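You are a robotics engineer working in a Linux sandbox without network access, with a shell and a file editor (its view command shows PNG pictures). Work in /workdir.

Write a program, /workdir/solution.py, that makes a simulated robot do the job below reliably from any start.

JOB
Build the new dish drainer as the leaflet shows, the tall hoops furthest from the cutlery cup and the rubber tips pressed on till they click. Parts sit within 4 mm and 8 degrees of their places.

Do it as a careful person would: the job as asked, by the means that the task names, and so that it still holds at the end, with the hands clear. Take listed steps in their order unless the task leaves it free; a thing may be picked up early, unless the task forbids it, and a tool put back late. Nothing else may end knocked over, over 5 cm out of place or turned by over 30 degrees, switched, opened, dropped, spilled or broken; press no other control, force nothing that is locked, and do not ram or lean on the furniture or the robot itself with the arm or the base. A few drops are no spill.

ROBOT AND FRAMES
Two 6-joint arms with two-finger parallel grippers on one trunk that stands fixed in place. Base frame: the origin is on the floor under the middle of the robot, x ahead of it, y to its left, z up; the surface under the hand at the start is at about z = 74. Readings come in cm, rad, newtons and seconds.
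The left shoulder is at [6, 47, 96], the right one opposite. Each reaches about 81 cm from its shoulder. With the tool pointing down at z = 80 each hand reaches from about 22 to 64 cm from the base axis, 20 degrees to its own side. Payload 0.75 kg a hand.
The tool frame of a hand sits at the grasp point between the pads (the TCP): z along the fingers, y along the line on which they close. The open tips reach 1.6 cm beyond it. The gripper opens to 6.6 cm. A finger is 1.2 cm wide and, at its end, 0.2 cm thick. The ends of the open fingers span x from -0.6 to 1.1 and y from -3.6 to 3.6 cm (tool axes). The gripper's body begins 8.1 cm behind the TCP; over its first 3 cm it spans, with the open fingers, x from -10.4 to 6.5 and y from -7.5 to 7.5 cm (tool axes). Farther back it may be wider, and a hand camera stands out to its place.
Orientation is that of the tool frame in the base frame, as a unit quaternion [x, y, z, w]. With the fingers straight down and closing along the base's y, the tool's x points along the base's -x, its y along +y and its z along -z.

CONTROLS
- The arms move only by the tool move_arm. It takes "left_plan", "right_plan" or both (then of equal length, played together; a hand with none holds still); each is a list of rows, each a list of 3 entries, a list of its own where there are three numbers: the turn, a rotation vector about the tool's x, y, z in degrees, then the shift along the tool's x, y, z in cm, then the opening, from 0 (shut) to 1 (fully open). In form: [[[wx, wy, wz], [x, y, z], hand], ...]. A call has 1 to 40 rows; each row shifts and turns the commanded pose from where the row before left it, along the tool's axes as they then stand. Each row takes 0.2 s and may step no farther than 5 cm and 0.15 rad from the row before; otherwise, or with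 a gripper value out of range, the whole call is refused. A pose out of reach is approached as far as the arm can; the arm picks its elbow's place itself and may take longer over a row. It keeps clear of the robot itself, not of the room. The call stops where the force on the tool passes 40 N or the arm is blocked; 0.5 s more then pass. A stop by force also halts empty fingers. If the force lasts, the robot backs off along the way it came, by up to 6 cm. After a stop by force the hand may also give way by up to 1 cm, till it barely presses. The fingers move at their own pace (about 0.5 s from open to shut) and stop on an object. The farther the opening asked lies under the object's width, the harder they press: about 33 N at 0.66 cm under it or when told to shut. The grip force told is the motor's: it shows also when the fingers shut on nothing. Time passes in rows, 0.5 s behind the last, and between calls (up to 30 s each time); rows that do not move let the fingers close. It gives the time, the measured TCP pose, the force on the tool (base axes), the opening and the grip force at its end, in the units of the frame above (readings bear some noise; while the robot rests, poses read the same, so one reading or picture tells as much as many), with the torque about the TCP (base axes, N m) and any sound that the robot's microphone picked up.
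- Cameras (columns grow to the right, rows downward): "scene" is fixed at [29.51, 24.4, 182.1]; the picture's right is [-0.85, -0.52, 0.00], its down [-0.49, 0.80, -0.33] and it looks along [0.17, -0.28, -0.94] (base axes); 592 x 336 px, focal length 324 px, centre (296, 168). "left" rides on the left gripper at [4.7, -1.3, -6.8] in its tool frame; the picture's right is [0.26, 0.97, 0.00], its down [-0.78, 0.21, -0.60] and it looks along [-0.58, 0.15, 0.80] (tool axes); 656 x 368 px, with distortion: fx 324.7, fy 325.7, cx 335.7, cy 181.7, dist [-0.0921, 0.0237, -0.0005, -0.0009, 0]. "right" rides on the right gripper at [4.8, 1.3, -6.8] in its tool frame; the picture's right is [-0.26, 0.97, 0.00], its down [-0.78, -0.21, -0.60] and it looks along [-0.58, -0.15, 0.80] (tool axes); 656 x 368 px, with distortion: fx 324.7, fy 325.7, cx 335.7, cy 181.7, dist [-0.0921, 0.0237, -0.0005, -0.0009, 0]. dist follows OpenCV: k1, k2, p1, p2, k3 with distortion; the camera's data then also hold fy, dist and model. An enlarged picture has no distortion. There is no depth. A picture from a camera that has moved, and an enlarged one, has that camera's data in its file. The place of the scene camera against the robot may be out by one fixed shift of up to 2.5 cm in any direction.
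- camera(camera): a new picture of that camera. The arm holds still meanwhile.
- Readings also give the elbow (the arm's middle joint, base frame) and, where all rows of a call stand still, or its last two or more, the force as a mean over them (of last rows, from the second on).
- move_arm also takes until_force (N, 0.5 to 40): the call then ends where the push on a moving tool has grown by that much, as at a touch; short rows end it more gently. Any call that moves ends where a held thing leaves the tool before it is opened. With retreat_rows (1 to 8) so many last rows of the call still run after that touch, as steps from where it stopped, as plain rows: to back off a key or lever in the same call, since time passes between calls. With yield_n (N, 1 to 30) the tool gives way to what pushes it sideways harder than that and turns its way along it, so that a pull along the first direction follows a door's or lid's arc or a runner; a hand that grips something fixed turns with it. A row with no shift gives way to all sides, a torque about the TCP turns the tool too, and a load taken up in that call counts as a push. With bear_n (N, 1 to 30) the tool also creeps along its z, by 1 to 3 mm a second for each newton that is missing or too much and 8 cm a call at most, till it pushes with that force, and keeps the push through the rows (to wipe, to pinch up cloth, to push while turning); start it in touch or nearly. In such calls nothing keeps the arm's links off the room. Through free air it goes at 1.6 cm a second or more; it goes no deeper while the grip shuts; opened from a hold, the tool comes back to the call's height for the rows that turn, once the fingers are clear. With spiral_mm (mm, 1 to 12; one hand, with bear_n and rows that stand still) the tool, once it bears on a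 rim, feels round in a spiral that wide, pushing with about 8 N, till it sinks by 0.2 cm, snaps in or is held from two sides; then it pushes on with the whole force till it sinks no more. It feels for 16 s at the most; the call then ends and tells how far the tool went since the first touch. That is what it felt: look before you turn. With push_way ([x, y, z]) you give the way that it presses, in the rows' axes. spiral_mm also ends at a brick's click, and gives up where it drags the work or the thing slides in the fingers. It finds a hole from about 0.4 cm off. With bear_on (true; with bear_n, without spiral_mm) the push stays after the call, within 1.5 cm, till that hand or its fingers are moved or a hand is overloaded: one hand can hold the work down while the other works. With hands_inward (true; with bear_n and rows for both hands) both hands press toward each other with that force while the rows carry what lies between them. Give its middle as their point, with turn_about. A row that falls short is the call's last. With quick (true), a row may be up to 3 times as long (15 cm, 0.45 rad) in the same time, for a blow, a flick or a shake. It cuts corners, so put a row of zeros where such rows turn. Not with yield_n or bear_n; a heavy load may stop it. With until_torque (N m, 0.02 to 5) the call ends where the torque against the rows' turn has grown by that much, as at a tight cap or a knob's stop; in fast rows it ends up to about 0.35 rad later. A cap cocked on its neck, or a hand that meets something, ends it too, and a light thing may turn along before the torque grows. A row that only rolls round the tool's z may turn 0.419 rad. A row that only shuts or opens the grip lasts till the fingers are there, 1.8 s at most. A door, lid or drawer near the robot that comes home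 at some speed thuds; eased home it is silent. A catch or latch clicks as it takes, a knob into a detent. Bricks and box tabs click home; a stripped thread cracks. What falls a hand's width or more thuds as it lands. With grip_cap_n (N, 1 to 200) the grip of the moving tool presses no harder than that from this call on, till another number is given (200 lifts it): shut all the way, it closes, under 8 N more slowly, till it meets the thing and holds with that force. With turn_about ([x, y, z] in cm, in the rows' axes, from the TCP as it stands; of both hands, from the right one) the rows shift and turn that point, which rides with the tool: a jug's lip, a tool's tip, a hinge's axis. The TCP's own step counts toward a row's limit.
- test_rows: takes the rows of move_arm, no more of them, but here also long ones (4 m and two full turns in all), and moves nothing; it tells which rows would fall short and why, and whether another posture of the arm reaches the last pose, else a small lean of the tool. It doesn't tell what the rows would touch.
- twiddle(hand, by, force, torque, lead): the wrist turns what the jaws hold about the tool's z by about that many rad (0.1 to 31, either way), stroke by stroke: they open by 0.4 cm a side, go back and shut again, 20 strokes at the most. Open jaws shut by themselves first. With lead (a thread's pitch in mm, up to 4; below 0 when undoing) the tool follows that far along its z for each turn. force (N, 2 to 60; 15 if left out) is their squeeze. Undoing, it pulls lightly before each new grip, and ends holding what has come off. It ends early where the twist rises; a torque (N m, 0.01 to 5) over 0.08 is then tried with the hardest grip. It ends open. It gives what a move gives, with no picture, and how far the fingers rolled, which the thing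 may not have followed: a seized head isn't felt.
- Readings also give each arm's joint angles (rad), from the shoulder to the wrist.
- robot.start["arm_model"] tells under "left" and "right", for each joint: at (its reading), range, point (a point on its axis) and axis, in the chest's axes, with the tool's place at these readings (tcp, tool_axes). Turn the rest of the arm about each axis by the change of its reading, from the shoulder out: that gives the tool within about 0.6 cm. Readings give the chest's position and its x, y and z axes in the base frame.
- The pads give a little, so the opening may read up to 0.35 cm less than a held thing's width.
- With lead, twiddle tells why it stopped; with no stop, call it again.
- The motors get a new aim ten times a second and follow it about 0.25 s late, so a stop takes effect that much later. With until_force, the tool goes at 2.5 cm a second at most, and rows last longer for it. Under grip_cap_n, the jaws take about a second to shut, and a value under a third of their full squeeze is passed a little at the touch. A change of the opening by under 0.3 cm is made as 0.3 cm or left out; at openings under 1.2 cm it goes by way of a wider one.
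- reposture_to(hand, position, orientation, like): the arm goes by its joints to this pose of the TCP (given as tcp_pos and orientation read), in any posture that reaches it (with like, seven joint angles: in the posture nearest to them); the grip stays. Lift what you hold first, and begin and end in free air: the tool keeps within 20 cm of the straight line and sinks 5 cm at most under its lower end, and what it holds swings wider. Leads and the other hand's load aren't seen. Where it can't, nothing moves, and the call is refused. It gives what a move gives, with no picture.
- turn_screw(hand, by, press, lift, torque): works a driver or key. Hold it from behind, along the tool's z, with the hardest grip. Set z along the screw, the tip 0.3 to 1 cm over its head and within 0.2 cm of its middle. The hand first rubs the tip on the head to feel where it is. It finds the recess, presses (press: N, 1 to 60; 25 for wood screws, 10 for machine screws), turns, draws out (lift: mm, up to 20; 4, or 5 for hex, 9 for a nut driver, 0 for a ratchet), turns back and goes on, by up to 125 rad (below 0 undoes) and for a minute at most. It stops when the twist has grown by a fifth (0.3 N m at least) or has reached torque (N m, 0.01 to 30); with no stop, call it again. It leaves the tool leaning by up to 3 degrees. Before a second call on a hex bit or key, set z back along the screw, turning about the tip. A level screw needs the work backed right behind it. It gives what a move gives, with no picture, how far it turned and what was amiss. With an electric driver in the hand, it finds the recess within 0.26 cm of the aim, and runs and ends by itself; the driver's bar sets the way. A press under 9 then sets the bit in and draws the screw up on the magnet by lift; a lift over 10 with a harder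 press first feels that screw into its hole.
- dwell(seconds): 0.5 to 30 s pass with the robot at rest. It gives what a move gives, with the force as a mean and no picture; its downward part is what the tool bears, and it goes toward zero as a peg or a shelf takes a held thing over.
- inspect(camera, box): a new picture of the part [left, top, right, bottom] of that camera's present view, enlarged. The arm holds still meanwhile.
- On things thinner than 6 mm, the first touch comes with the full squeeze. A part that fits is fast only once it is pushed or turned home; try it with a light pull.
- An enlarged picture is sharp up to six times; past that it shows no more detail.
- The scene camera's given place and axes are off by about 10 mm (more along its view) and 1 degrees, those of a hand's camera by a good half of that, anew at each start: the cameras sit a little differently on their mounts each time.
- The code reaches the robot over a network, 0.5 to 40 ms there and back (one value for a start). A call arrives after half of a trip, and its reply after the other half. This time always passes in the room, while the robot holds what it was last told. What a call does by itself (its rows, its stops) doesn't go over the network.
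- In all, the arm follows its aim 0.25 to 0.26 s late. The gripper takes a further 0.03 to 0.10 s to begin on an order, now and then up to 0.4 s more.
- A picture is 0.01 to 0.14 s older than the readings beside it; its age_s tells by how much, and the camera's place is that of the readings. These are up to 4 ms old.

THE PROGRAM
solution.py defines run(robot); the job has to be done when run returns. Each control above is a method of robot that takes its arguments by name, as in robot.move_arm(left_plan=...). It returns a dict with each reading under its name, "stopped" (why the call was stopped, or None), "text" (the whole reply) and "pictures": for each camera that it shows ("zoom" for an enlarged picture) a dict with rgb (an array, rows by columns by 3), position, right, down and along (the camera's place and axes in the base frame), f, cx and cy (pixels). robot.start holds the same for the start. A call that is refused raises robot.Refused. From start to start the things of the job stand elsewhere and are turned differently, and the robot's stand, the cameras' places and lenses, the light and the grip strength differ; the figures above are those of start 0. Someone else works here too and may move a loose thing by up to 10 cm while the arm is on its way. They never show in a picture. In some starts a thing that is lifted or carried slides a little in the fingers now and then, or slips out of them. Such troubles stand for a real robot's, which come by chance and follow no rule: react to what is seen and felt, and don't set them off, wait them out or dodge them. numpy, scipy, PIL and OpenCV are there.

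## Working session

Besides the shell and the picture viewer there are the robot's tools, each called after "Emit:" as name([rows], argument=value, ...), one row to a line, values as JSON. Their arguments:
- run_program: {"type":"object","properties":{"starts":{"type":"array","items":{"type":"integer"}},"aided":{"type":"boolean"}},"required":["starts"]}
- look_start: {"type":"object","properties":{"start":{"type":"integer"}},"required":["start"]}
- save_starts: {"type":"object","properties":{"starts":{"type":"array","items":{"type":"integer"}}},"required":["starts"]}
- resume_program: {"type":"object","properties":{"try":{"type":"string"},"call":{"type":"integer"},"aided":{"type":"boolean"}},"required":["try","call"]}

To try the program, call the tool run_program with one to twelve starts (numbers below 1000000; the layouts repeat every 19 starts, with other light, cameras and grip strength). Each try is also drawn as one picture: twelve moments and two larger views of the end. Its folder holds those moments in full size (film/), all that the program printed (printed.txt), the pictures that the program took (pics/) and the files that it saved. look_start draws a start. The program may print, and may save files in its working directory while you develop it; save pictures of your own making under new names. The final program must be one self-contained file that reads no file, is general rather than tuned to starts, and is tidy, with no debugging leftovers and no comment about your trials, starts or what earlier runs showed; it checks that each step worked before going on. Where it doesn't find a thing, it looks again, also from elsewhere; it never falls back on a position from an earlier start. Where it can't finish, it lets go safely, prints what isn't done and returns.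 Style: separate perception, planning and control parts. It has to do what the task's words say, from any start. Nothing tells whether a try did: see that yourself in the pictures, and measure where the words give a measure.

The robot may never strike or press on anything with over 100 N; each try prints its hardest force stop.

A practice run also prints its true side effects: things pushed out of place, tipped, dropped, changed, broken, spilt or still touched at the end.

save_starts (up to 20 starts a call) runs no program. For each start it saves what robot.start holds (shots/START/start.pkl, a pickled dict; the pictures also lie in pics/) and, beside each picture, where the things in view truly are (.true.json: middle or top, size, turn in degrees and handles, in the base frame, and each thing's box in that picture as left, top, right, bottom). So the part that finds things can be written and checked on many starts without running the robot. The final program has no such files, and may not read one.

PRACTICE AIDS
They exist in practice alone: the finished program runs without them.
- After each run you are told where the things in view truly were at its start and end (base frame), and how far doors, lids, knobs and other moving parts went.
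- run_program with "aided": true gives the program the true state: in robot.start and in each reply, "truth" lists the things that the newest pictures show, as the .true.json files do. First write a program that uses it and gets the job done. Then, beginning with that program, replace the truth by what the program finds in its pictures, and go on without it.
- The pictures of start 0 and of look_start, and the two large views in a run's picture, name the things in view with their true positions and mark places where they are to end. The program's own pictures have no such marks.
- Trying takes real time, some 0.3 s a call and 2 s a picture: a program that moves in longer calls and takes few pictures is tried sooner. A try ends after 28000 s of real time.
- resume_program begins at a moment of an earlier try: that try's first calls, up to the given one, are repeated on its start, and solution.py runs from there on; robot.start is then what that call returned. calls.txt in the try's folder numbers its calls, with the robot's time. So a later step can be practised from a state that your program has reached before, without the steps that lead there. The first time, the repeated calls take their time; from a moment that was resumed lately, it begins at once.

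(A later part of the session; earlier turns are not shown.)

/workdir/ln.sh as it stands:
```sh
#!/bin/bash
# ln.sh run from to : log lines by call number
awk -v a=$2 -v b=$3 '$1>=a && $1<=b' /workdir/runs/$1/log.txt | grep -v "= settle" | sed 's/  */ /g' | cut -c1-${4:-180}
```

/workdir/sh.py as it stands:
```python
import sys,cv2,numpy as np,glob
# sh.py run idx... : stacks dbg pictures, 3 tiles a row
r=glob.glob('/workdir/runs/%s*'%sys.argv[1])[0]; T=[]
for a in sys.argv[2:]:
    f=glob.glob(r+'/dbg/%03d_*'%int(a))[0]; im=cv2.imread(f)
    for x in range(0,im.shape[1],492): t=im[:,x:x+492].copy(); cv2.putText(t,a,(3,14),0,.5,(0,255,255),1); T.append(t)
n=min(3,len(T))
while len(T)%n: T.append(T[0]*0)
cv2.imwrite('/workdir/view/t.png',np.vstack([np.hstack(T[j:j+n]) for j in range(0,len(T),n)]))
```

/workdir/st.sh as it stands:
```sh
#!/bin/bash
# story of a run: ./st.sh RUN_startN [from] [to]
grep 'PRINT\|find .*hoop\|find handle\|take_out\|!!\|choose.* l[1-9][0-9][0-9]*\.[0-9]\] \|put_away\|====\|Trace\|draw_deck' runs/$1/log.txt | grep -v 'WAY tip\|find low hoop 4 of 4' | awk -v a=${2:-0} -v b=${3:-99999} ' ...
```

```bash
cd /workdir && for n in 121 123 125 127 128; do echo "== $n"; ./st.sh 063_start$n 280 | awk '/find [a-z]* hoop 0 of/{z++; next} {if(z){print "   ... " z " empty looks"; z=0}; print}' | grep -v 'injected drop\|==== seat' | cut -c1-150 | head -48; done
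```

```text
== 121
 435 964 PRINT DROP at [48.5 12.5 92.3]
 456 1006 find tall hoop 1 of 1 [48.30 12.65 75.38 h179 l3.5] 027_find
 515 1118 PRINT DROP at [48.3 10. 92.3]
 536 1146 find tall hoop 1 of 1 [44.58 3.14 77.77 h80 l110.8] 037_find
 536 1146 tall hoop[44.58 3.14 77.77 h80 l110.8] plan 2.8 r(4.5,0.8,6.0 p90 l0 c0.0) pass l(0.0,0.0,9.3 p0 l0 c0.0) 
 545 1165 tall hoop[44.51 3.26 80.38 h-100 l110.6] plan 2.8 r(4.6,0.6,6.0 p89 l0 c0.0) pass l(0.0,0.0,9.3 p0 l0 c0.0) 
 558 1195 tall hoop[42.99 -1.30 88.95 h-157 l22.1] plan 0.0 l(-0.0,0.1,9.2 p0 l0 c0.0) insert l(-0.0,0.1,9.2 p0 l0 c0.0) 
 610 1297 PRINT DROP at [46.7 7.1 88.4]
 632 1341 find low hoop 1 of 1 [49.37 6.46 79.21 h34 l119.8] 048_find
 632 1341 low hoop[49.37 6.46 79.21 h34 l119.8] plan 5.0 l(5.1,0.6,1.2 p90 l0 c0.1) pass r(-0.1,-0.2,6.3 p33 l29 c0.9) 
 632 1341 > take_out seat tall hoop
 672 1429 low hoop[49.37 6.46 79.21 h34 l119.8] plan 2.9 r(5.0,0.5,0.9 p110 l0 c0.0) pass l(-0.1,0.0,5.8 p14 l0 c0.0) 
 684 1446 low hoop[49.39 6.55 91.94 h-146 l119.2] plan 2.9 r(4.9,0.5,1.0 p109 l0 c0.0) pass l(0.1,-0.0,5.8 p14 l0 c0.0) 
 698 1480 low hoop[54.83 -1.45 93.13 h-146 l51.0] plan 0.0 l(0.1,-0.1,5.9 p14 l0 c0.0) insert l(0.1,-0.1,5.9 p14 l0 c0.0) 
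== 123
 300 649 PRINT DROP at [44.3 -4.7 95.2]
   ... 2 empty looks
 346 744 find tall hoop 1 of 1 [46.84 -24.65 76.45 h17 l85.2] 022_find
 346 744 tall hoop[46.84 -24.65 76.45 h17 l85.2] plan 2.1 r(4.5,0.6,7.5 p50 l0 c0.0) insert r(4.5,0.6,7.5 p50 l0 c0.1) 
 356 762 tall hoop[46.85 -24.55 79.15 h-163 l84.7] plan 2.1 r(4.5,0.5,7.6 p49 l0 c0.0) insert r(4.5,0.5,7.6 p49 l0 c0.1) 
 364 785 PRINT the tall hoop has slid in the fingers.
 421 879 tall hoop[39.43 3.32 88.75 h104 l22.6] plan 0.7 r(-2.2,-0.0,9.4 p15 l0 c0.0) insert r(-2.2,-0.0,9.4 p15 l0 c0.4) 
 486 1033 tall hoop[41.06 2.81 87.40 h80 l17.4] plan 1.1 r(-2.2,0.2,9.2 p20 l15 c0.0) insert r(-2.2,0.2,9.2 p20 l15 c0.6) 
 549 1180 low hoop[41.12 1.96 90.51 h78 l17.2] plan 1.9 r(-2.3,-0.1,6.3 p21 l15 c0.0) insert r(-2.3,-0.1,6.3 p21 l15 c1.0) 
 621 1324 low hoop[40.40 2.05 90.95 h105 l22.5] plan 0.7 r(-2.3,-0.1,6.4 p15 l0 c0.0) insert r(-2.3,-0.1,6.4 p15 l0 c0.0) 
 622 1329 PRINT DROP at [ 45.7 -12.6 104.6]
 623 1331 !! move_arm None heard: thud, thud, thud, thud 
   ... 12 empty looks
 792 1762 find low hoop 1 of 1 [59.65 27.14 70.07 h178 l13.9] 063_find
 822 1825 low hoop[40.09 2.14 91.94 h105 l21.9] plan 0.9 r(-2.6,0.0,6.1 p14 l0 c0.0) insert r(-2.6,0.0,6.1 p14 l0 c0.2) 
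 891 1964 low hoop[41.20 1.75 91.00 h79 l17.5] plan 1.2 r(-2.3,0.2,5.7 p21 l15 c0.0) insert r(-2.3,0.2,5.7 p21 l15 c0.6) 
 931 2058 low hoop[59.65 27.14 70.07 h178 l13.9] plan 3.0 l(2.6,0.1,6.2 p52 l29 c0.2) pass r(-1.1,0.1,5.8 p21 l14 c0.3) 
 944 2082 PRINT the low hoop is not where it was.
   ... 12 empty looks
1132 2604 find low hoop 1 of 1 [59.23 23.92 69.92 h178 l3.5] 091_find
1160 2688 PRINT the low hoop is not where it was.
   ... 4 empty looks
1240 2884 find low hoop 1 of 1 [44.18 28.16 69.92 h-2 l8.8] 105_find
1265 2946 PRINT the low hoop is not where it was.
   ... 15 empty looks
1473 3503 PRINT not found: low hoop.
   ... 9 empty looks
1598 3854 find low hoop 1 of 1 [44.00 19.87 69.88 h178 l5.8] 140_find
1611 3887 PRINT the low hoop is not where it was.
1640 3947 find low hoop 1 of 1 [43.54 24.10 69.84 h-2 l6.8] 144_find
1666 4007 PRINT the low hoop is not where it was.
   ... 11 empty looks
1829 4416 find low hoop 1 of 1 [43.94 23.31 70.03 h178 l14.2] 165_find
1840 4444 low hoop[43.94 23.31 70.03 h178 l14.2] plan 3.0 l(2.2,-0.0,5.9 p46 l14 c0.5) pass r(-2.2,0.1,5.8 p21 l14 c0.2) 
1853 4470 PRINT the low hoop is not where it was.
   ... 15 empty looks
2063 5025 PRINT not found: low hoop.
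   ... 10 empty looks
2201 5374 find low hoop 1 of 1 [58.95 19.42 69.96 h-2 l5.6] 201_find
2215 5413 PRINT the low hoop is not where it was.
   ... 2 empty looks
2269 5563 find low hoop 1 of 1 [56.12 7.24 78.49 h176 l135.8] 207_find
2283 5597 low hoop[56.12 7.24 78.49 h176 l135.8] plan 3.4 l(4.9,-0.4,0.7 p130 l0 c0.0) pass r(0.0,0.0,5.8 p0 l0 c0.4) 
2297 5635 PRINT the low hoop is not where it was.
   ... 12 empty looks
2484 6151 find low hoop 1 of 1 [59.54 23.27 69.98 h178 l9.7] 229_find
2518 6228 PRINT the fingers did not close on the low hoop.
2529 6252 PRINT the low hoop is not where it was.
== 125
 291 590 PRINT DROP at [50.1 14.8 99.5]
 312 626 find tall hoop 1 of 1 [51.99 1.87 75.77 h17 l89.8] 020_find
 312 626 tall hoop[51.99 1.87 75.77 h17 l89.8] plan 5.4 l(4.5,0.8,1.5 p70 l0 c1.2) pass r(-0.2,-0.2,9.8 p41 l29 c0.1) 
 328 650 tall hoop[51.95 2.17 88.13 h-162 l88.8] plan 4.2 l(4.4,1.1,1.2 p69 l0 c0.0) pass r(-0.2,-0.2,9.8 p41 l29 c0.1) 
 343 680 tall hoop[35.57 2.76 93.90 h3 l48.9] plan 1.5 r(-0.2,-0.1,9.7 p41 l30 c0.0) insert r(-0.2,-0.1,9.7 p41 l30 c0.2) 
 455 875 PRINT DROP at [45.9 5.2 92.3]
 456 876 !! move_arm None heard: thud, thud, thud 
   ... 15 empty looks
 646 1346 PRINT not found: tall hoop.
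   ... 13 empty looks
 805 1745 PRINT not found: tall hoop.
   ... 11 empty looks
 953 2101 find tall hoop 1 of 1 [54.66 -43.33 71.95 h-179 l9.6] 077_find
 968 2136 PRINT the tall hoop is not where it was.
   ... 16 empty looks
1179 2680 PRINT not found: tall hoop.
   ... 13 empty looks
1340 3057 PRINT not found: tall hoop.
   ... 13 empty looks
1501 3446 PRINT not found: tall hoop.
1501 3446 PRINT Gave up: one mishap followed another. Not put in: tall hoop (1), low hoop (4), post (3), tip (3), sponge dish (1), cup (1), divider (1
== 127
 296 583 PRINT DROP at [41.9 11.1 91.9]
 317 626 find tall hoop 1 of 1 [42.04 11.67 75.61 h59 l79.8] 021_find
 317 626 tall hoop[42.04 11.67 75.61 h59 l79.8] plan 4.3 r(4.9,-0.7,6.3 p70 l0 c0.0) pass l(1.2,0.1,9.9 p14 l14 c0.9) 
 317 626 > take_out seat tall hoop
 350 694 tall hoop[42.04 11.67 75.61 h59 l79.8] plan 2.8 r(4.9,-0.7,7.0 p90 l0 c0.0) pass l(0.0,0.0,9.3 p0 l0 c0.0) 
 362 709 tall hoop[42.01 11.80 84.81 h-121 l80.1] plan 2.8 r(4.8,-0.8,7.0 p89 l0 c0.0) pass l(0.0,0.0,9.3 p0 l0 c0.0) 
 376 744 tall hoop[38.41 -5.76 92.68 h-37 l67.0] plan 0.0 l(0.1,0.0,9.3 p0 l0 c0.0) insert l(0.1,0.0,9.3 p0 l0 c0.0) 
 536 1059 PRINT DROP at [42. 5.9 92.7]
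 559 1103 find tall hoop 1 of 1 [41.37 7.50 76.45 h-160 l89.6] 045_find
 559 1103 tall hoop[41.37 7.50 76.45 h-160 l89.6] plan 4.5 r(4.9,-0.7,1.5 p70 l0 c0.0) pass l(2.4,0.1,9.9 p21 l14 c0.9) 
 559 1103 > take_out seat tall hoop
 587 1163 tall hoop[41.37 7.50 76.45 h-160 l89.6] plan 4.2 r(4.9,-0.7,1.5 p70 l0 c0.0) pass l(0.0,0.0,9.9 p0 l0 c1.1) 
 599 1182 tall hoop[41.20 7.38 81.00 h-159 l89.4] plan 4.2 r(4.9,-0.6,1.4 p69 l0 c0.0) pass l(0.0,0.0,9.9 p0 l0 c1.1) 
 612 1213 tall hoop[43.56 -1.86 90.58 h-7 l39.5] plan 1.2 l(0.0,-0.0,9.9 p0 l0 c0.0) insert l(0.0,-0.0,9.9 p0 l0 c0.9) 
 765 1517 PRINT DROP at [ 47.5 20.6 100.7]
 766 1518 !! move_arm None heard: thud 
   ... 4 empty looks
 836 1689 find low hoop 1 of 1 [58.53 6.94 77.47 h-90 l123.5] 072_find
 945 1890 low hoop[58.53 6.94 77.47 h-90 l123.5] noplan 
 945 1890 PRINT no way was found to bring the low hoop to its place.
 951 1909 low hoop[58.44 6.91 77.57 h-89 l122.9] noplan 
 951 1909 PRINT no way was found to bring the low hoop to its place.
 956 1930 low hoop[58.46 6.93 77.62 h-89 l123.3] noplan 
 956 1930 PRINT no way was found to bring the low hoop to its place.
 960 1939 low hoop[58.40 6.93 77.55 h-89 l122.8] noplan 
 960 1939 PRINT no way was found to bring the low hoop to its place.
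 965 1955 low hoop[58.41 6.93 77.60 h-90 l122.9] noplan 
 965 1955 PRINT no way was found to bring the low hoop to its place.
 969 1970 low hoop[58.36 6.89 77.65 h-89 l122.6] noplan 
 969 1970 PRINT no way was found to bring the low hoop to its place.
 973 1980 low hoop[58.40 6.95 77.63 h-90 l123.0] noplan 
 973 1980 PRINT no way was found to bring the low hoop to its place.
 979 2009 low hoop[58.39 6.91 77.60 h-89 l122.6] noplan 
 979 2009 PRINT no way was found to bring the low hoop to its place.
 984 2030 low hoop[58.43 6.91 77.57 h-89 l122.9] noplan 
 984 2030 PRINT no way was found to bring the low hoop to its place.
 988 2039 low hoop[58.42 6.93 77.59 h-89 l123.0] noplan 
 988 2039 PRINT no way was found to bring the low hoop to its place.
 993 2059 low hoop[58.42 6.91 77.59 h-89 l122.8] noplan 
 993 2059 PRINT no way was found to bring the low hoop to its place.
 996 2067 low hoop[58.42 6.90 77.59 h-89 l122.8] noplan 
 996 2067 PRINT no way was found to bring the low hoop to its place.
1001 2084 low hoop[58.43 6.89 77.53 h-89 l122.7] noplan 
1001 2084 PRINT no way was found to bring the low hoop to its place.
1006 2103 low hoop[58.39 6.91 77.64 h-89 l122.1] noplan 
1006 2103 PRINT no way was found to bring the low hoop to its place.
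1010 2111 low hoop[58.45 6.95 77.57 h-89 l123.0] noplan 
1010 2111 PRINT no way was found to bring the low hoop to its place.
== 128
 481 963 low hoop[49.53 0.98 91.16 h65 l29.4] plan 1.5 r(-1.1,0.2,5.9 p32 l29 c0.0) insert r(-1.1,0.2,5.9 p32 l29 c0.4) 
 483 975 PRINT DROP at [ 44.4 -3.8 104.3]
 484 976 !! move_arm None heard: thud, thud, thud 
 485 978 !! move_arm None heard: thud 
   ... 4 empty looks
 556 1147 find low hoop 1 of 1 [48.01 5.67 78.78 h8 l4.0] 040_find
 584 1193 low hoop[41.23 -0.20 91.07 h10 l26.3] plan 2.9 r(-4.8,-0.0,3.3 p44 l0 c0.0) insert r(-4.8,-0.0,3.3 p44 l0 c1.4) 
 638 1262 PRINT the low hoop did not go in.
 657 1301 low hoop[53.73 -0.46 94.47 h91 l14.9] plan 3.6 l(4.8,-0.1,3.5 p44 l0 c0.0) insert l(4.8,-0.1,3.5 p44 l0 c2.1) 
 716 1389 PRINT the low hoop did not go in.
 735 1422 low hoop[42.29 -0.80 92.67 h146 l14.6] plan 1.0 r(0.1,-0.1,5.9 p30 l30 c0.0) insert r(0.1,-0.1,5.9 p30 l30 c0.1) 
 759 1453 PRINT the right hand has lost what it held.
 761 1456 !! move_arm None right hand out of reach, approached as far as the arm can: row 1 (row 1: the arm can't take that pose from this posture; sh
 761 1456 PRINT the right arm fell short.
   ... 3 empty looks
 825 1602 find low hoop 1 of 1 [48.15 -2.87 78.96 h-171 l1.9] 060_find
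 854 1650 PRINT the right hand has lost what it held.
 856 1653 !! move_arm None right hand out of reach, approached as far as the arm can: row 1 (row 1: the arm can't take that pose from this posture; sh
 856 1653 PRINT the right arm fell short.
   ... 3 empty looks
 933 1830 find low hoop 1 of 1 [48.49 0.48 81.65 h-168 l173.9] 069_find
 961 1901 low hoop[41.37 2.08 90.19 h80 l17.8] plan 1.6 r(-2.3,-0.1,6.5 p20 l14 c0.0) insert r(-2.3,-0.1,6.5 p20 l14 c0.7) 
 995 1976 PRINT the low hoop did not go in.
1020 2039 PRINT the low hoop has slid in the fingers.
1022 2041 low hoop[47.98 -6.53 83.30 h12 l23.9] plan 6.4 r(-2.0,-0.4,6.3 p43 l40 c0.0) pass l(2.2,-0.1,5.9 p41 l29 c0.0) 
1038 2082 low hoop[41.22 2.93 90.88 h56 l23.5] plan 3.8 l(2.3,-0.2,6.0 p41 l30 c0.0) pass r(-2.2,0.1,5.8 p33 l29 c0.8) 
1053 2111 low hoop[49.67 1.68 91.76 h64 l29.0] plan 2.6 r(-2.3,0.3,5.8 p33 l30 c0.0) insert r(-2.3,0.3,5.8 p33 l30 c1.4) 
1067 2151 PRINT the low hoop has slid in the fingers.
1069 2155 low hoop[47.40 -2.52 88.51 h11 l20.2] plan 6.5 r(-2.3,0.0,5.5 p18 l9 c0.0) pass l(4.9,0.0,3.1 p75 l0 c0.0) 
1086 2202 PRINT Gave up: the low hoop would not go in. Not put in: low hoop (4), post (3), tip (3), sponge dish (1), cup (1), divider (1)
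1086 2202 > put_away low hoop[54.93 0.41 92.97 h95 l34.3]
```

```bash
cd /workdir; ./ln.sh 063_start120 357 430 170 | grep -v 'settle\|park\|bear' | head -40; ./ln.sh 063_start120 611 625 170 | grep -v 'settle\|park\|bear'; ./ln.sh 063_start120 716 745 170 | grep -v 'settle\|park\|bear\|WAY\|at_rest tip\|measure'; ./ln.sh 063_start120 798 826 170 | grep -v 'settle\|park\|bear\|WAY\|at_rest tip'; python3 sh.py 063_start120 25 74
```

```text
 357 724 find tall hoop 1 of 1 [49.62 6.44 75.04 h-177 l17.6] 025_find
 357 724 = choose seat tall hoop -> tall hoop[49.62 6.44 75.04 h-177 l17.6] plan 2.6 l(2.5,0.1,9.8 p33 l14 c0.6) insert l(2.5,0.1,9.8 p33 l14 c1.0) 
 357 724 > take_out seat tall hoop
 357 724 > pick tall hoop[49.52 9.62 75.42 h-177 l2.9] l(0.1,0.0,9.3 p14 l0 c0.6)
 361 736 = glance tall hoop[49.52 9.62 75.42 h3 l2.9] -> False fit q0.47 n30 v1 d0.258 step [ 0.1 -0.1 -0.1] [-0.01 0.02 -0. ] 026_glance
 366 744 = measure left -> fit q0.86 n271 v2 d0.050 step [-2.2 -1.4 -0.5] [ 0.09 -0.15 -0.43] 027_measure
 366 744 = at_rest tall hoop[49.42 9.58 75.46 h3 l3.2] -> 
 372 757 gripped left 0.53
 379 780 = measure right -> fit q0.72 n275 v2 d0.039 step [-1.5 -1.6 0.9] [-0.06 -0.09 0.07] 028_measure
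 379 780 = in_hand tall hoop[49.32 10.15 88.40 h2 l0.8] -> 
 379 780 > set_down tall hoop[49.32 10.15 88.40 h2 l0.8] l(0.1,0.0,9.5 p13 l1 c0.0)
 384 798 = measure right -> fit q0.90 n289 v2 d0.036 step [-0.2 0.2 0.1] [-0.11 0.09 0.01] 029_measure
 384 798 = in_hand tall hoop[41.75 32.67 77.36 h-174 l0.3] -> 
 395 819 = measure left -> fit q0.70 n273 v2 d0.052 step [ 4.4 -0.1 0.2] [ 0.07 0.01 -0.08] 030_measure
 395 819 = at_rest tall hoop[42.13 32.67 74.33 h-174 l4.4] -> 
 395 819 ==== seat 3 tall hoop real 528
 395 819 = choose seat tall hoop -> tall hoop[49.62 6.44 75.04 h-177 l17.6] plan 1.0 l(2.4,0.1,9.9 p21 l14 c0.1) insert l(2.4,0.1,9.9 p21 l14 c0.0) 
 395 819 > pick tall hoop[49.62 6.44 75.04 h-177 l17.6] l(2.4,0.1,9.9 p21 l14 c0.1)
 399 824 = glance tall hoop[49.62 6.44 75.04 h-177 l17.6] -> False fit q0.26 n76 v1 d0.261 step [0.6 0.4 0.6] [ 0.05 -0.17 0.01] 031_glance
 408 838 = measure left -> fit q0.07 n219 v2 d0.283 step [ 1. 1.1 -0.2] [ 0.04 -0.04 0.09] 032_measure
 408 838 X at_rest the tall hoop is not where it was 
 408 838 X pick the tall hoop is not where it was 
 408 838 PRINT Looking again, as the tall hoop is not where it was.
 408 838 > recover tall hoop[49.62 6.44 75.04 h-177 l17.6] True
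 408 838 > find_anew tall hoop[49.62 6.44 75.04 h-177 l17.6]
 412 846 = measure right 0.80 1 -> fit q0.97 n128 v1 d0.039 step [-0. 0. -0.3] [-0.46 -0.14 0. ] 033_measure
 417 851 = measure right 0.80 3 -> fit q0.96 n383 v3 d0.026 step [-0. 0. -0.4] [-0.45 -0.13 -0.01] 034_measure
 417 851 = deck right -> 0.56 
 417 851 > survey 
 429 876 find tall hoop 2 of 3 [57.46 34.32 74.45 h-174 l0.4] [42.17 32.70 74.43 h-174 l4.1] 035_find
 429 876 find low hoop 4 of 4 [57.88 30.04 74.45 h-174 l0.4] [57.01 38.63 74.40 h6 l1.1] [42.55 28.46 74.38 h6 l0.5] [41.62 36.79 74.43 h-174 l2.3] 
 611 1320 = measure right -> fit q0.90 n288 v2 d0.045 step [-0.5 0.1 0.1] [ 0.05 -0. 0.07] 054_measure
 611 1320 = at_rest tall hoop[49.29 10.07 75.46 h-177 l0.5] -> 
 611 1320 SEATED tall hoop [-0.06 -0.04 0.07] lean 0.5 turn 0.1
 611 1320 ==== seat 4 tall hoop real 891
 611 1320 = choose seat tall hoop -> tall hoop[42.17 32.70 74.43 h-174 l4.1] plan 0.7 l(2.4,0.0,9.9 p14 l0 c0.0) insert l(2.4,0.0,9.9 p14 l0 c0.1) 
 611 1320 > pick tall hoop[42.17 32.70 74.43 h-174 l4.1] l(2.4,0.0,9.9 p14 l0 c0.0)
 614 1328 = glance tall hoop[42.17 32.70 74.43 h6 l4.1] -> False fit q0.30 n46 v1 d0.265 step [ 0.3 0. -0.3] [ 0.02 -0.44 0. ] 055_glance
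 623 1343 = measure left -> fit q0.10 n234 v2 d0.311 step [-1.7 0.7 0.6] [ 0. 0.03 -0.14] 056_measure
 623 1343 X at_rest the tall hoop is not where it was 
 623 1343 X pick the tall hoop is not where it was 
 623 1343 PRINT Looking again, as the tall hoop is not where it was.
 623 1343 > recover tall hoop[42.17 32.70 74.43 h6 l4.1] True
 623 1343 > find_anew tall hoop[42.17 32.70 74.43 h6 l4.1]
 716 1568 find tall hoop 1 of 1 [50.06 9.99 74.44 h11 l0.8] 
 729 1603 = choose seat tall hoop -> tall hoop[50.06 9.99 74.44 h11 l0.8] plan 1.5 l(1.1,0.0,9.9 p14 l0 c0.6) insert l(1.1,0.0,9.9 p14 l0 c0.4) 
 729 1603 > pick tall hoop[50.06 9.99 74.44 h11 l0.8] l(1.1,0.0,9.9 p14 l0 c0.6)
 733 1608 = glance tall hoop[50.06 9.99 74.44 h11 l0.8] -> False fit q0.00 n9 v1 dinf step [0. 0. 0.] [0. 0. 0.] 070_glance
 743 1623 X at_rest the tall hoop is not where it was 
 743 1623 X pick the tall hoop is not where it was 
 743 1623 PRINT Looking again, as the tall hoop is not where it was.
 743 1623 > recover tall hoop[50.06 9.99 74.44 h11 l0.8] True
 743 1623 > find_anew tall hoop[50.06 9.99 74.44 h11 l0.8]
 798 1777 = measure right -> fit q1.14 n84 v2 d0.049 step [-0.3 0.1 0. ] [ 0. -0.02 -0.02] 079_measure
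 798 1777 = choose seat tall hoop -> tall hoop[48.93 19.20 81.15 h3 l66.2] plan 3.8 r(-0.3,-0.1,9.8 p46 l14 c1.8) insert r(-0.3,-0.1,9.8 p46 l14 c1.1) 
 798 1777 > pick tall hoop[48.93 19.20 81.15 h3 l66.2] r(-0.3,-0.1,9.8 p46 l14 c1.8)
 804 1797 = glance tall hoop[48.93 19.20 81.15 h3 l66.2] -> False fit q0.00 n11 v1 dinf step [0. 0. 0.] [0. 0. 0.] 081_glance
 810 1807 = measure right -> fit q0.90 n291 v2 d0.038 step [-0.2 -0.2 0.2] [ 0.03 0.01 -0.02] 082_measure
 810 1807 = at_rest tall hoop[48.95 19.23 81.15 h3 l66.0] -> 
 821 1821 gripped right 0.49
 823 1824 = choose seat tall hoop -> tall hoop[48.86 18.16 84.39 h2 l63.1] plan 1.5 r(0.4,-0.0,10.3 p47 l15 c0.0) insert r(0.4,-0.0,10.3 p47 l15 c0.6) 
 823 1824 > insert tall hoop[48.86 18.16 84.39 h2 l63.1] seat tall hoop r(0.4,-0.0,10.3 p47 l15 c0.6)
 825 1834 !! move_arm None heard: thud, thud, thud, thud 
```

View /workdir/view/t.png

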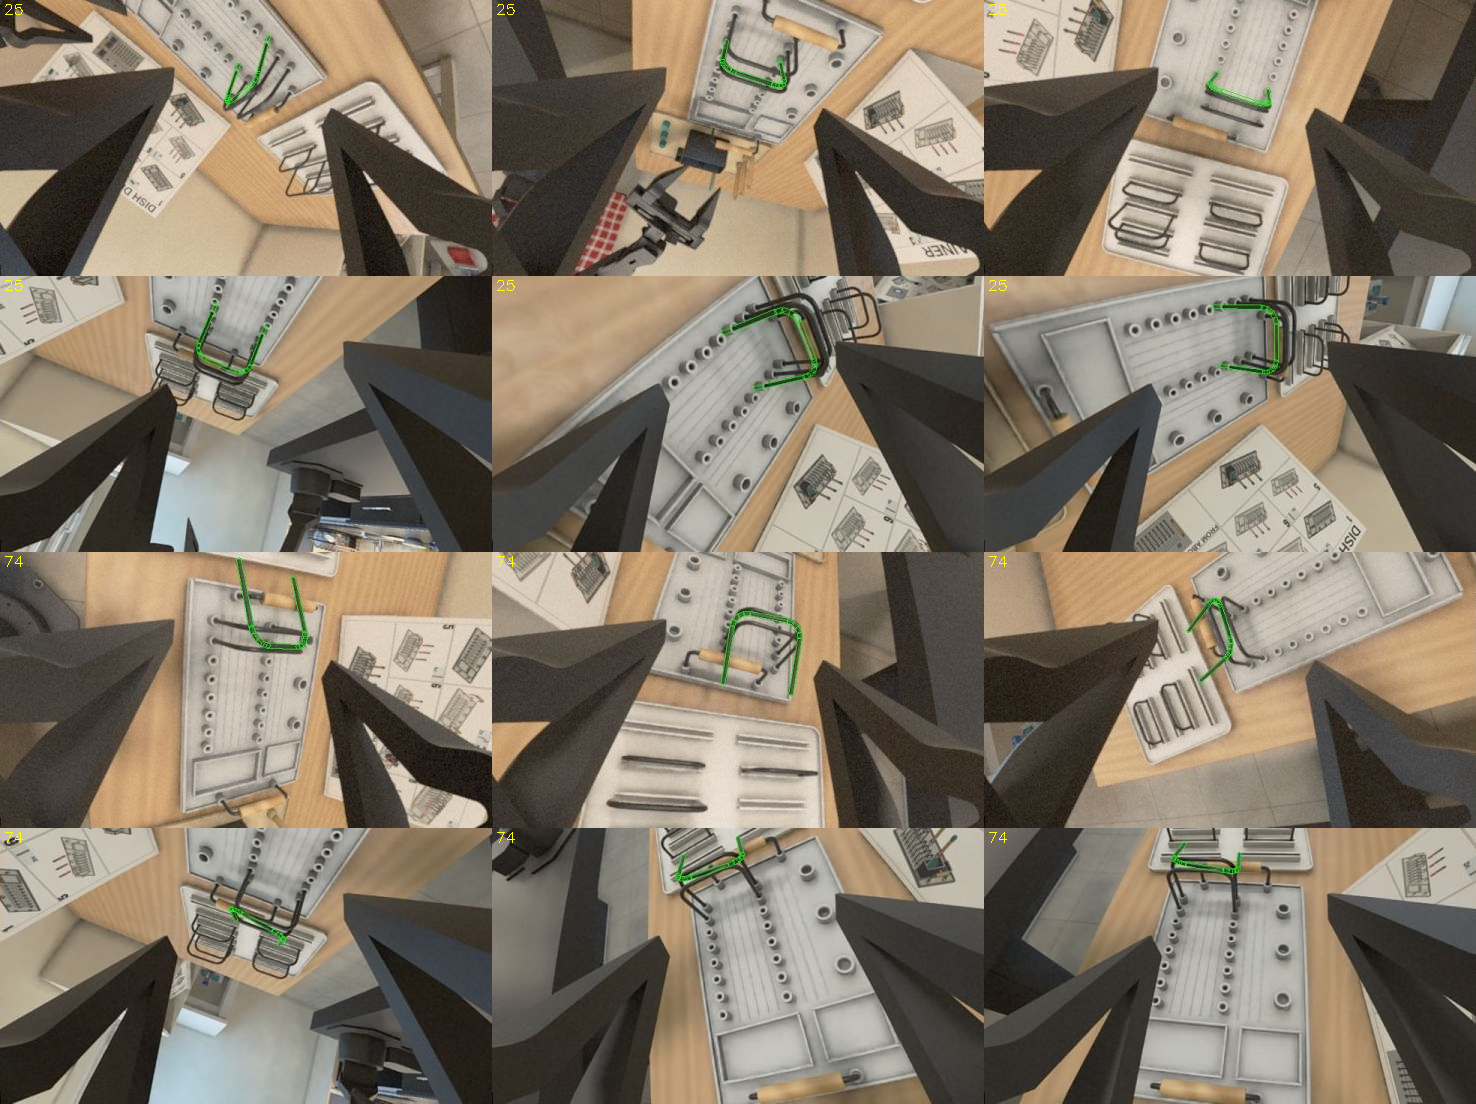

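```bash
cd /workdir && python3 sh.py 063_start127 72 && cp view/t.png view/a.png && python3 sh.py 063_start131 40 41 66; cat src/46_search.py
```

```text
# ======================================================================================
# Perception: finding parts
# ======================================================================================
def spread_out(places, scores, count, cell=2.0, most=20):
    """Indices of the best scores, with no more than most of them from one cell of space."""
    order = np.argsort(-scores)
    cells = np.floor(places[order] / cell) @ [1, 1e3, 1e6]
    grouped = np.argsort(cells, kind="stable")
    ranks = np.arange(len(cells)) - np.searchsorted(cells[grouped], cells[grouped])
    return order[np.sort(grouped[ranks < most])[:count]]


class Search:
    """Finds parts in a box by how surely their materials fill its cells in several views at once."""

    CELL = 0.35
    CONTRAST = {"black": 1.0, "beech": 0.5, "teal": 0.7}

    def __init__(self, views, low, high, table):
        self.views, self.low, self.table = views, np.asarray(low, float), table
        self.random = np.random.default_rng(0)
        cells = np.stack(np.meshgrid(*map(np.arange, low, high, [self.CELL] * 3), indexing="ij"), axis=-1)
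        self.pixels = [view.project(cells).astype(np.float32) for view in views]
        self.scales = [view.focal[0] / np.linalg.norm(cells.mean(axis=(0, 1, 2)) - view.pose[:3, 3]) for view in views]

    def _filling(self, material, width):
        """From 0 to 1 for each cell: how surely it lies in a thing of this material that is no wider than width."""
        sums = 0
        for view, pixels, scale in zip(self.views, self.pixels, self.scales):
            hidden = (view.cover[..., 1] >= 0) & (view.cover[..., 1] != MATERIALS.index("deck"))
            free = 1 - cv2.dilate(hidden.astype(np.uint8), np.ones((5, 5))).astype(np.float32)
            free[[0, -1]] = free[:, [0, -1]] = 0
            tone = cv2.GaussianBlur(view.tone(material), (0, 0), 0.8)
            rise = cv2.morphologyEx(tone, cv2.MORPH_TOPHAT, np.ones((int(width * scale) | 1,) * 2))
            filled = np.clip(rise / self.CONTRAST[material] * 1.5 - 0.5, 0, 1)
            sums = sums + sample(np.dstack([filled * free, free]), pixels)
        return sums[..., 0] / (sums[..., 1] + 0.7)

    def _scores(self, fillings, body, turns, places):
        total = 0
        for material, points in body.core.items():
            cells = ((points @ turns.swapaxes(1, 2) + (places - self.low)[:, None]) / self.CELL + 1.5).astype(int)
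            filling = fillings[material]
            total = total + filling.take(np.ravel_multi_index(cells.T, filling.shape, mode="clip")).sum(axis=0)
        return total / sum(map(len, body.core.values()))

    def _proposals(self, body, upright):
        """Poses at which the body is well filled, the best first."""
        sides = np.sort(body.high - body.low)
        width = 3.0 * sides[0] + 1.5 if len(body.pieces) > 1 else 1.8 * sides[1]
        fillings = {material: np.pad(self._filling(material, width), 1) for material in body.core}
        material, points = max(body.core.items(), key=lambda item: len(item[1]))
        seeds = (np.argwhere(fillings[material] > 0.4) - 1) * self.CELL + self.low
        if not len(seeds):
            return []
        random, count = self.random, 60000
        turns = Rotation.from_rotvec(np.outer(random.uniform(-np.pi, np.pi, count), Z))
        if not upright:
            rests = np.array([0 * X, X, -X, Y, -Y, 2 * X])[random.integers(6, size=count)] * np.pi / 2
            tilts = random.normal(size=(count, 3)) * random.uniform(0, 0.8, (count, 1)) ** 2
            turns = turns * Rotation.from_rotvec(tilts) * Rotation.from_rotvec(rests)
        turns = turns.as_matrix()
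        places = random.choice(seeds, count) - np.einsum("nij,nj->ni", turns, random.choice(points, count))
        free = np.array([0, 0, 1, 1, 1, 0] if upright else [1] * 6)
        if upright:
            places[:, 2] = self.table + TRAY_FLOOR
        scores = self._scores(fillings, body, turns, places)
        best = spread_out(places + turns @ body.middle, scores, 600)
        turns, places, scores = turns[best], places[best], scores[best]
        for size in np.geomspace(0.6, 0.1, 60):
            steps = random.normal(size=(len(best), 6)) * free * np.repeat([0.2, 1], 3) * size
            new_turns = Rotation.from_rotvec(steps[:, :3]).as_matrix() @ turns
            new_places = places + steps[:, 3:] + (turns - new_turns) @ body.middle
            new_scores = self._scores(fillings, body, new_turns, new_places)
            better = new_scores > scores
            turns[better], places[better], scores[better] = new_turns[better], new_places[better], new_scores[better]
        middles, chosen = places + turns @ body.middle, []
        for k in np.argsort(-scores):
            near = np.linalg.norm(middles[chosen] - middles[k], axis=1) < 1.5
            if scores[k] > 0.3 and not np.any(near & (turns[chosen, :, 2] @ turns[k, :, 2] > 0.8)):
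                chosen.append(k)
        return [pose(turns[k], places[k]) for k in chosen]

    def stand(self, points, around, things):
        """The level pose near around at which these points are best filled with black, apart from known things."""
        for view in self.views:
            covered(view, things)
        reach, best = round(12 / self.CELL), (-np.inf, around)
        filling = np.pad(self._filling("black", 3.0), [(2 * reach, 2 * reach)] * 2 + [(0, 0)])
        for turn in np.radians(np.arange(-30, 31)):
            frame = around @ pose(rot_z(turn))
            cells = ((apply(frame, points) - self.low) / self.CELL + 0.5).astype(int) + [reach, reach, 0]
            scores = sum(filling[x:x + 2 * reach + 1, y:y + 2 * reach + 1, z] for x, y, z in cells)
            if scores.max() > best[0]:
                cell = np.unravel_index(scores.argmax(), scores.shape)
                best = (scores.max(), shifted(frame, np.r_[np.subtract(cell, reach) * self.CELL, 0]))
        return best[1]

    def _fit(self, kind, guess, upright):
        """The fit of a part near this guess. One that is partly right is taken as the next guess."""
        body, best = kind.body, None
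        for _ in range(4):
            if upright:
                floor = guess[2, 3] + holder_height(kind)
                subject = Subject(body, guess, guess, (0.03, 0.03, 0.1, 0.4, 0.4, 0.1), floor)
            else:
                spread = (min(1 / body.size, 0.3),) * 3 + (0.4,) * 3
                subject = Subject(body, guess, guess @ pose(None, body.middle), spread, 0)
            fit = Fit(self.views, subject)
            if best and fit.quality < best.quality + 0.02:
                break
            best, guess = fit, fit.pose
            if not 0.2 < fit.quality < 0.8:
                break
        return best

    def find(self, kind, most, things, upright):
        """The poses of up to so many parts of this kind, apart from these known (body, pose) pairs."""
        for view in self.views:
            covered(view, things)
        body, found = kind.body, []
        guesses = self._proposals(body, True)[:2 * most + 6]
        guesses += [] if upright else self._proposals(body, False)[:2 * most + 20]
        # The dish is so nearly square that it fills much the same cells when turned by a quarter.
        guesses += [guess @ pose(rot_z(np.pi / 2)) for guess in guesses if kind is DISH]
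        fits = [self._fit(kind, guess, upright) for guess in guesses]
        ratings = {fit: fit.quality * (min(fit.evenness / 0.6, 1) if kind is POST else 1)
                   for fit in fits if fit.quality}
        for fit in sorted(ratings, key=lambda fit: -ratings[fit] - 0.05 * kind.stands * fit.pose[2, 2]):
            core = apply(fit.pose, np.vstack(list(body.core.values())))
            taken = np.any([other.distances(apply(inverse(frame), core)) < 0
                            for other, frame in things + [(body, frame) for frame in found]], axis=0)
            if ratings[fit] > (0.72 if fallen(fit.pose) else 0.53) and fit.doubt < 0.4 and taken.mean() < 0.1:
                found.append(fit.pose)
        return found[:most]
```

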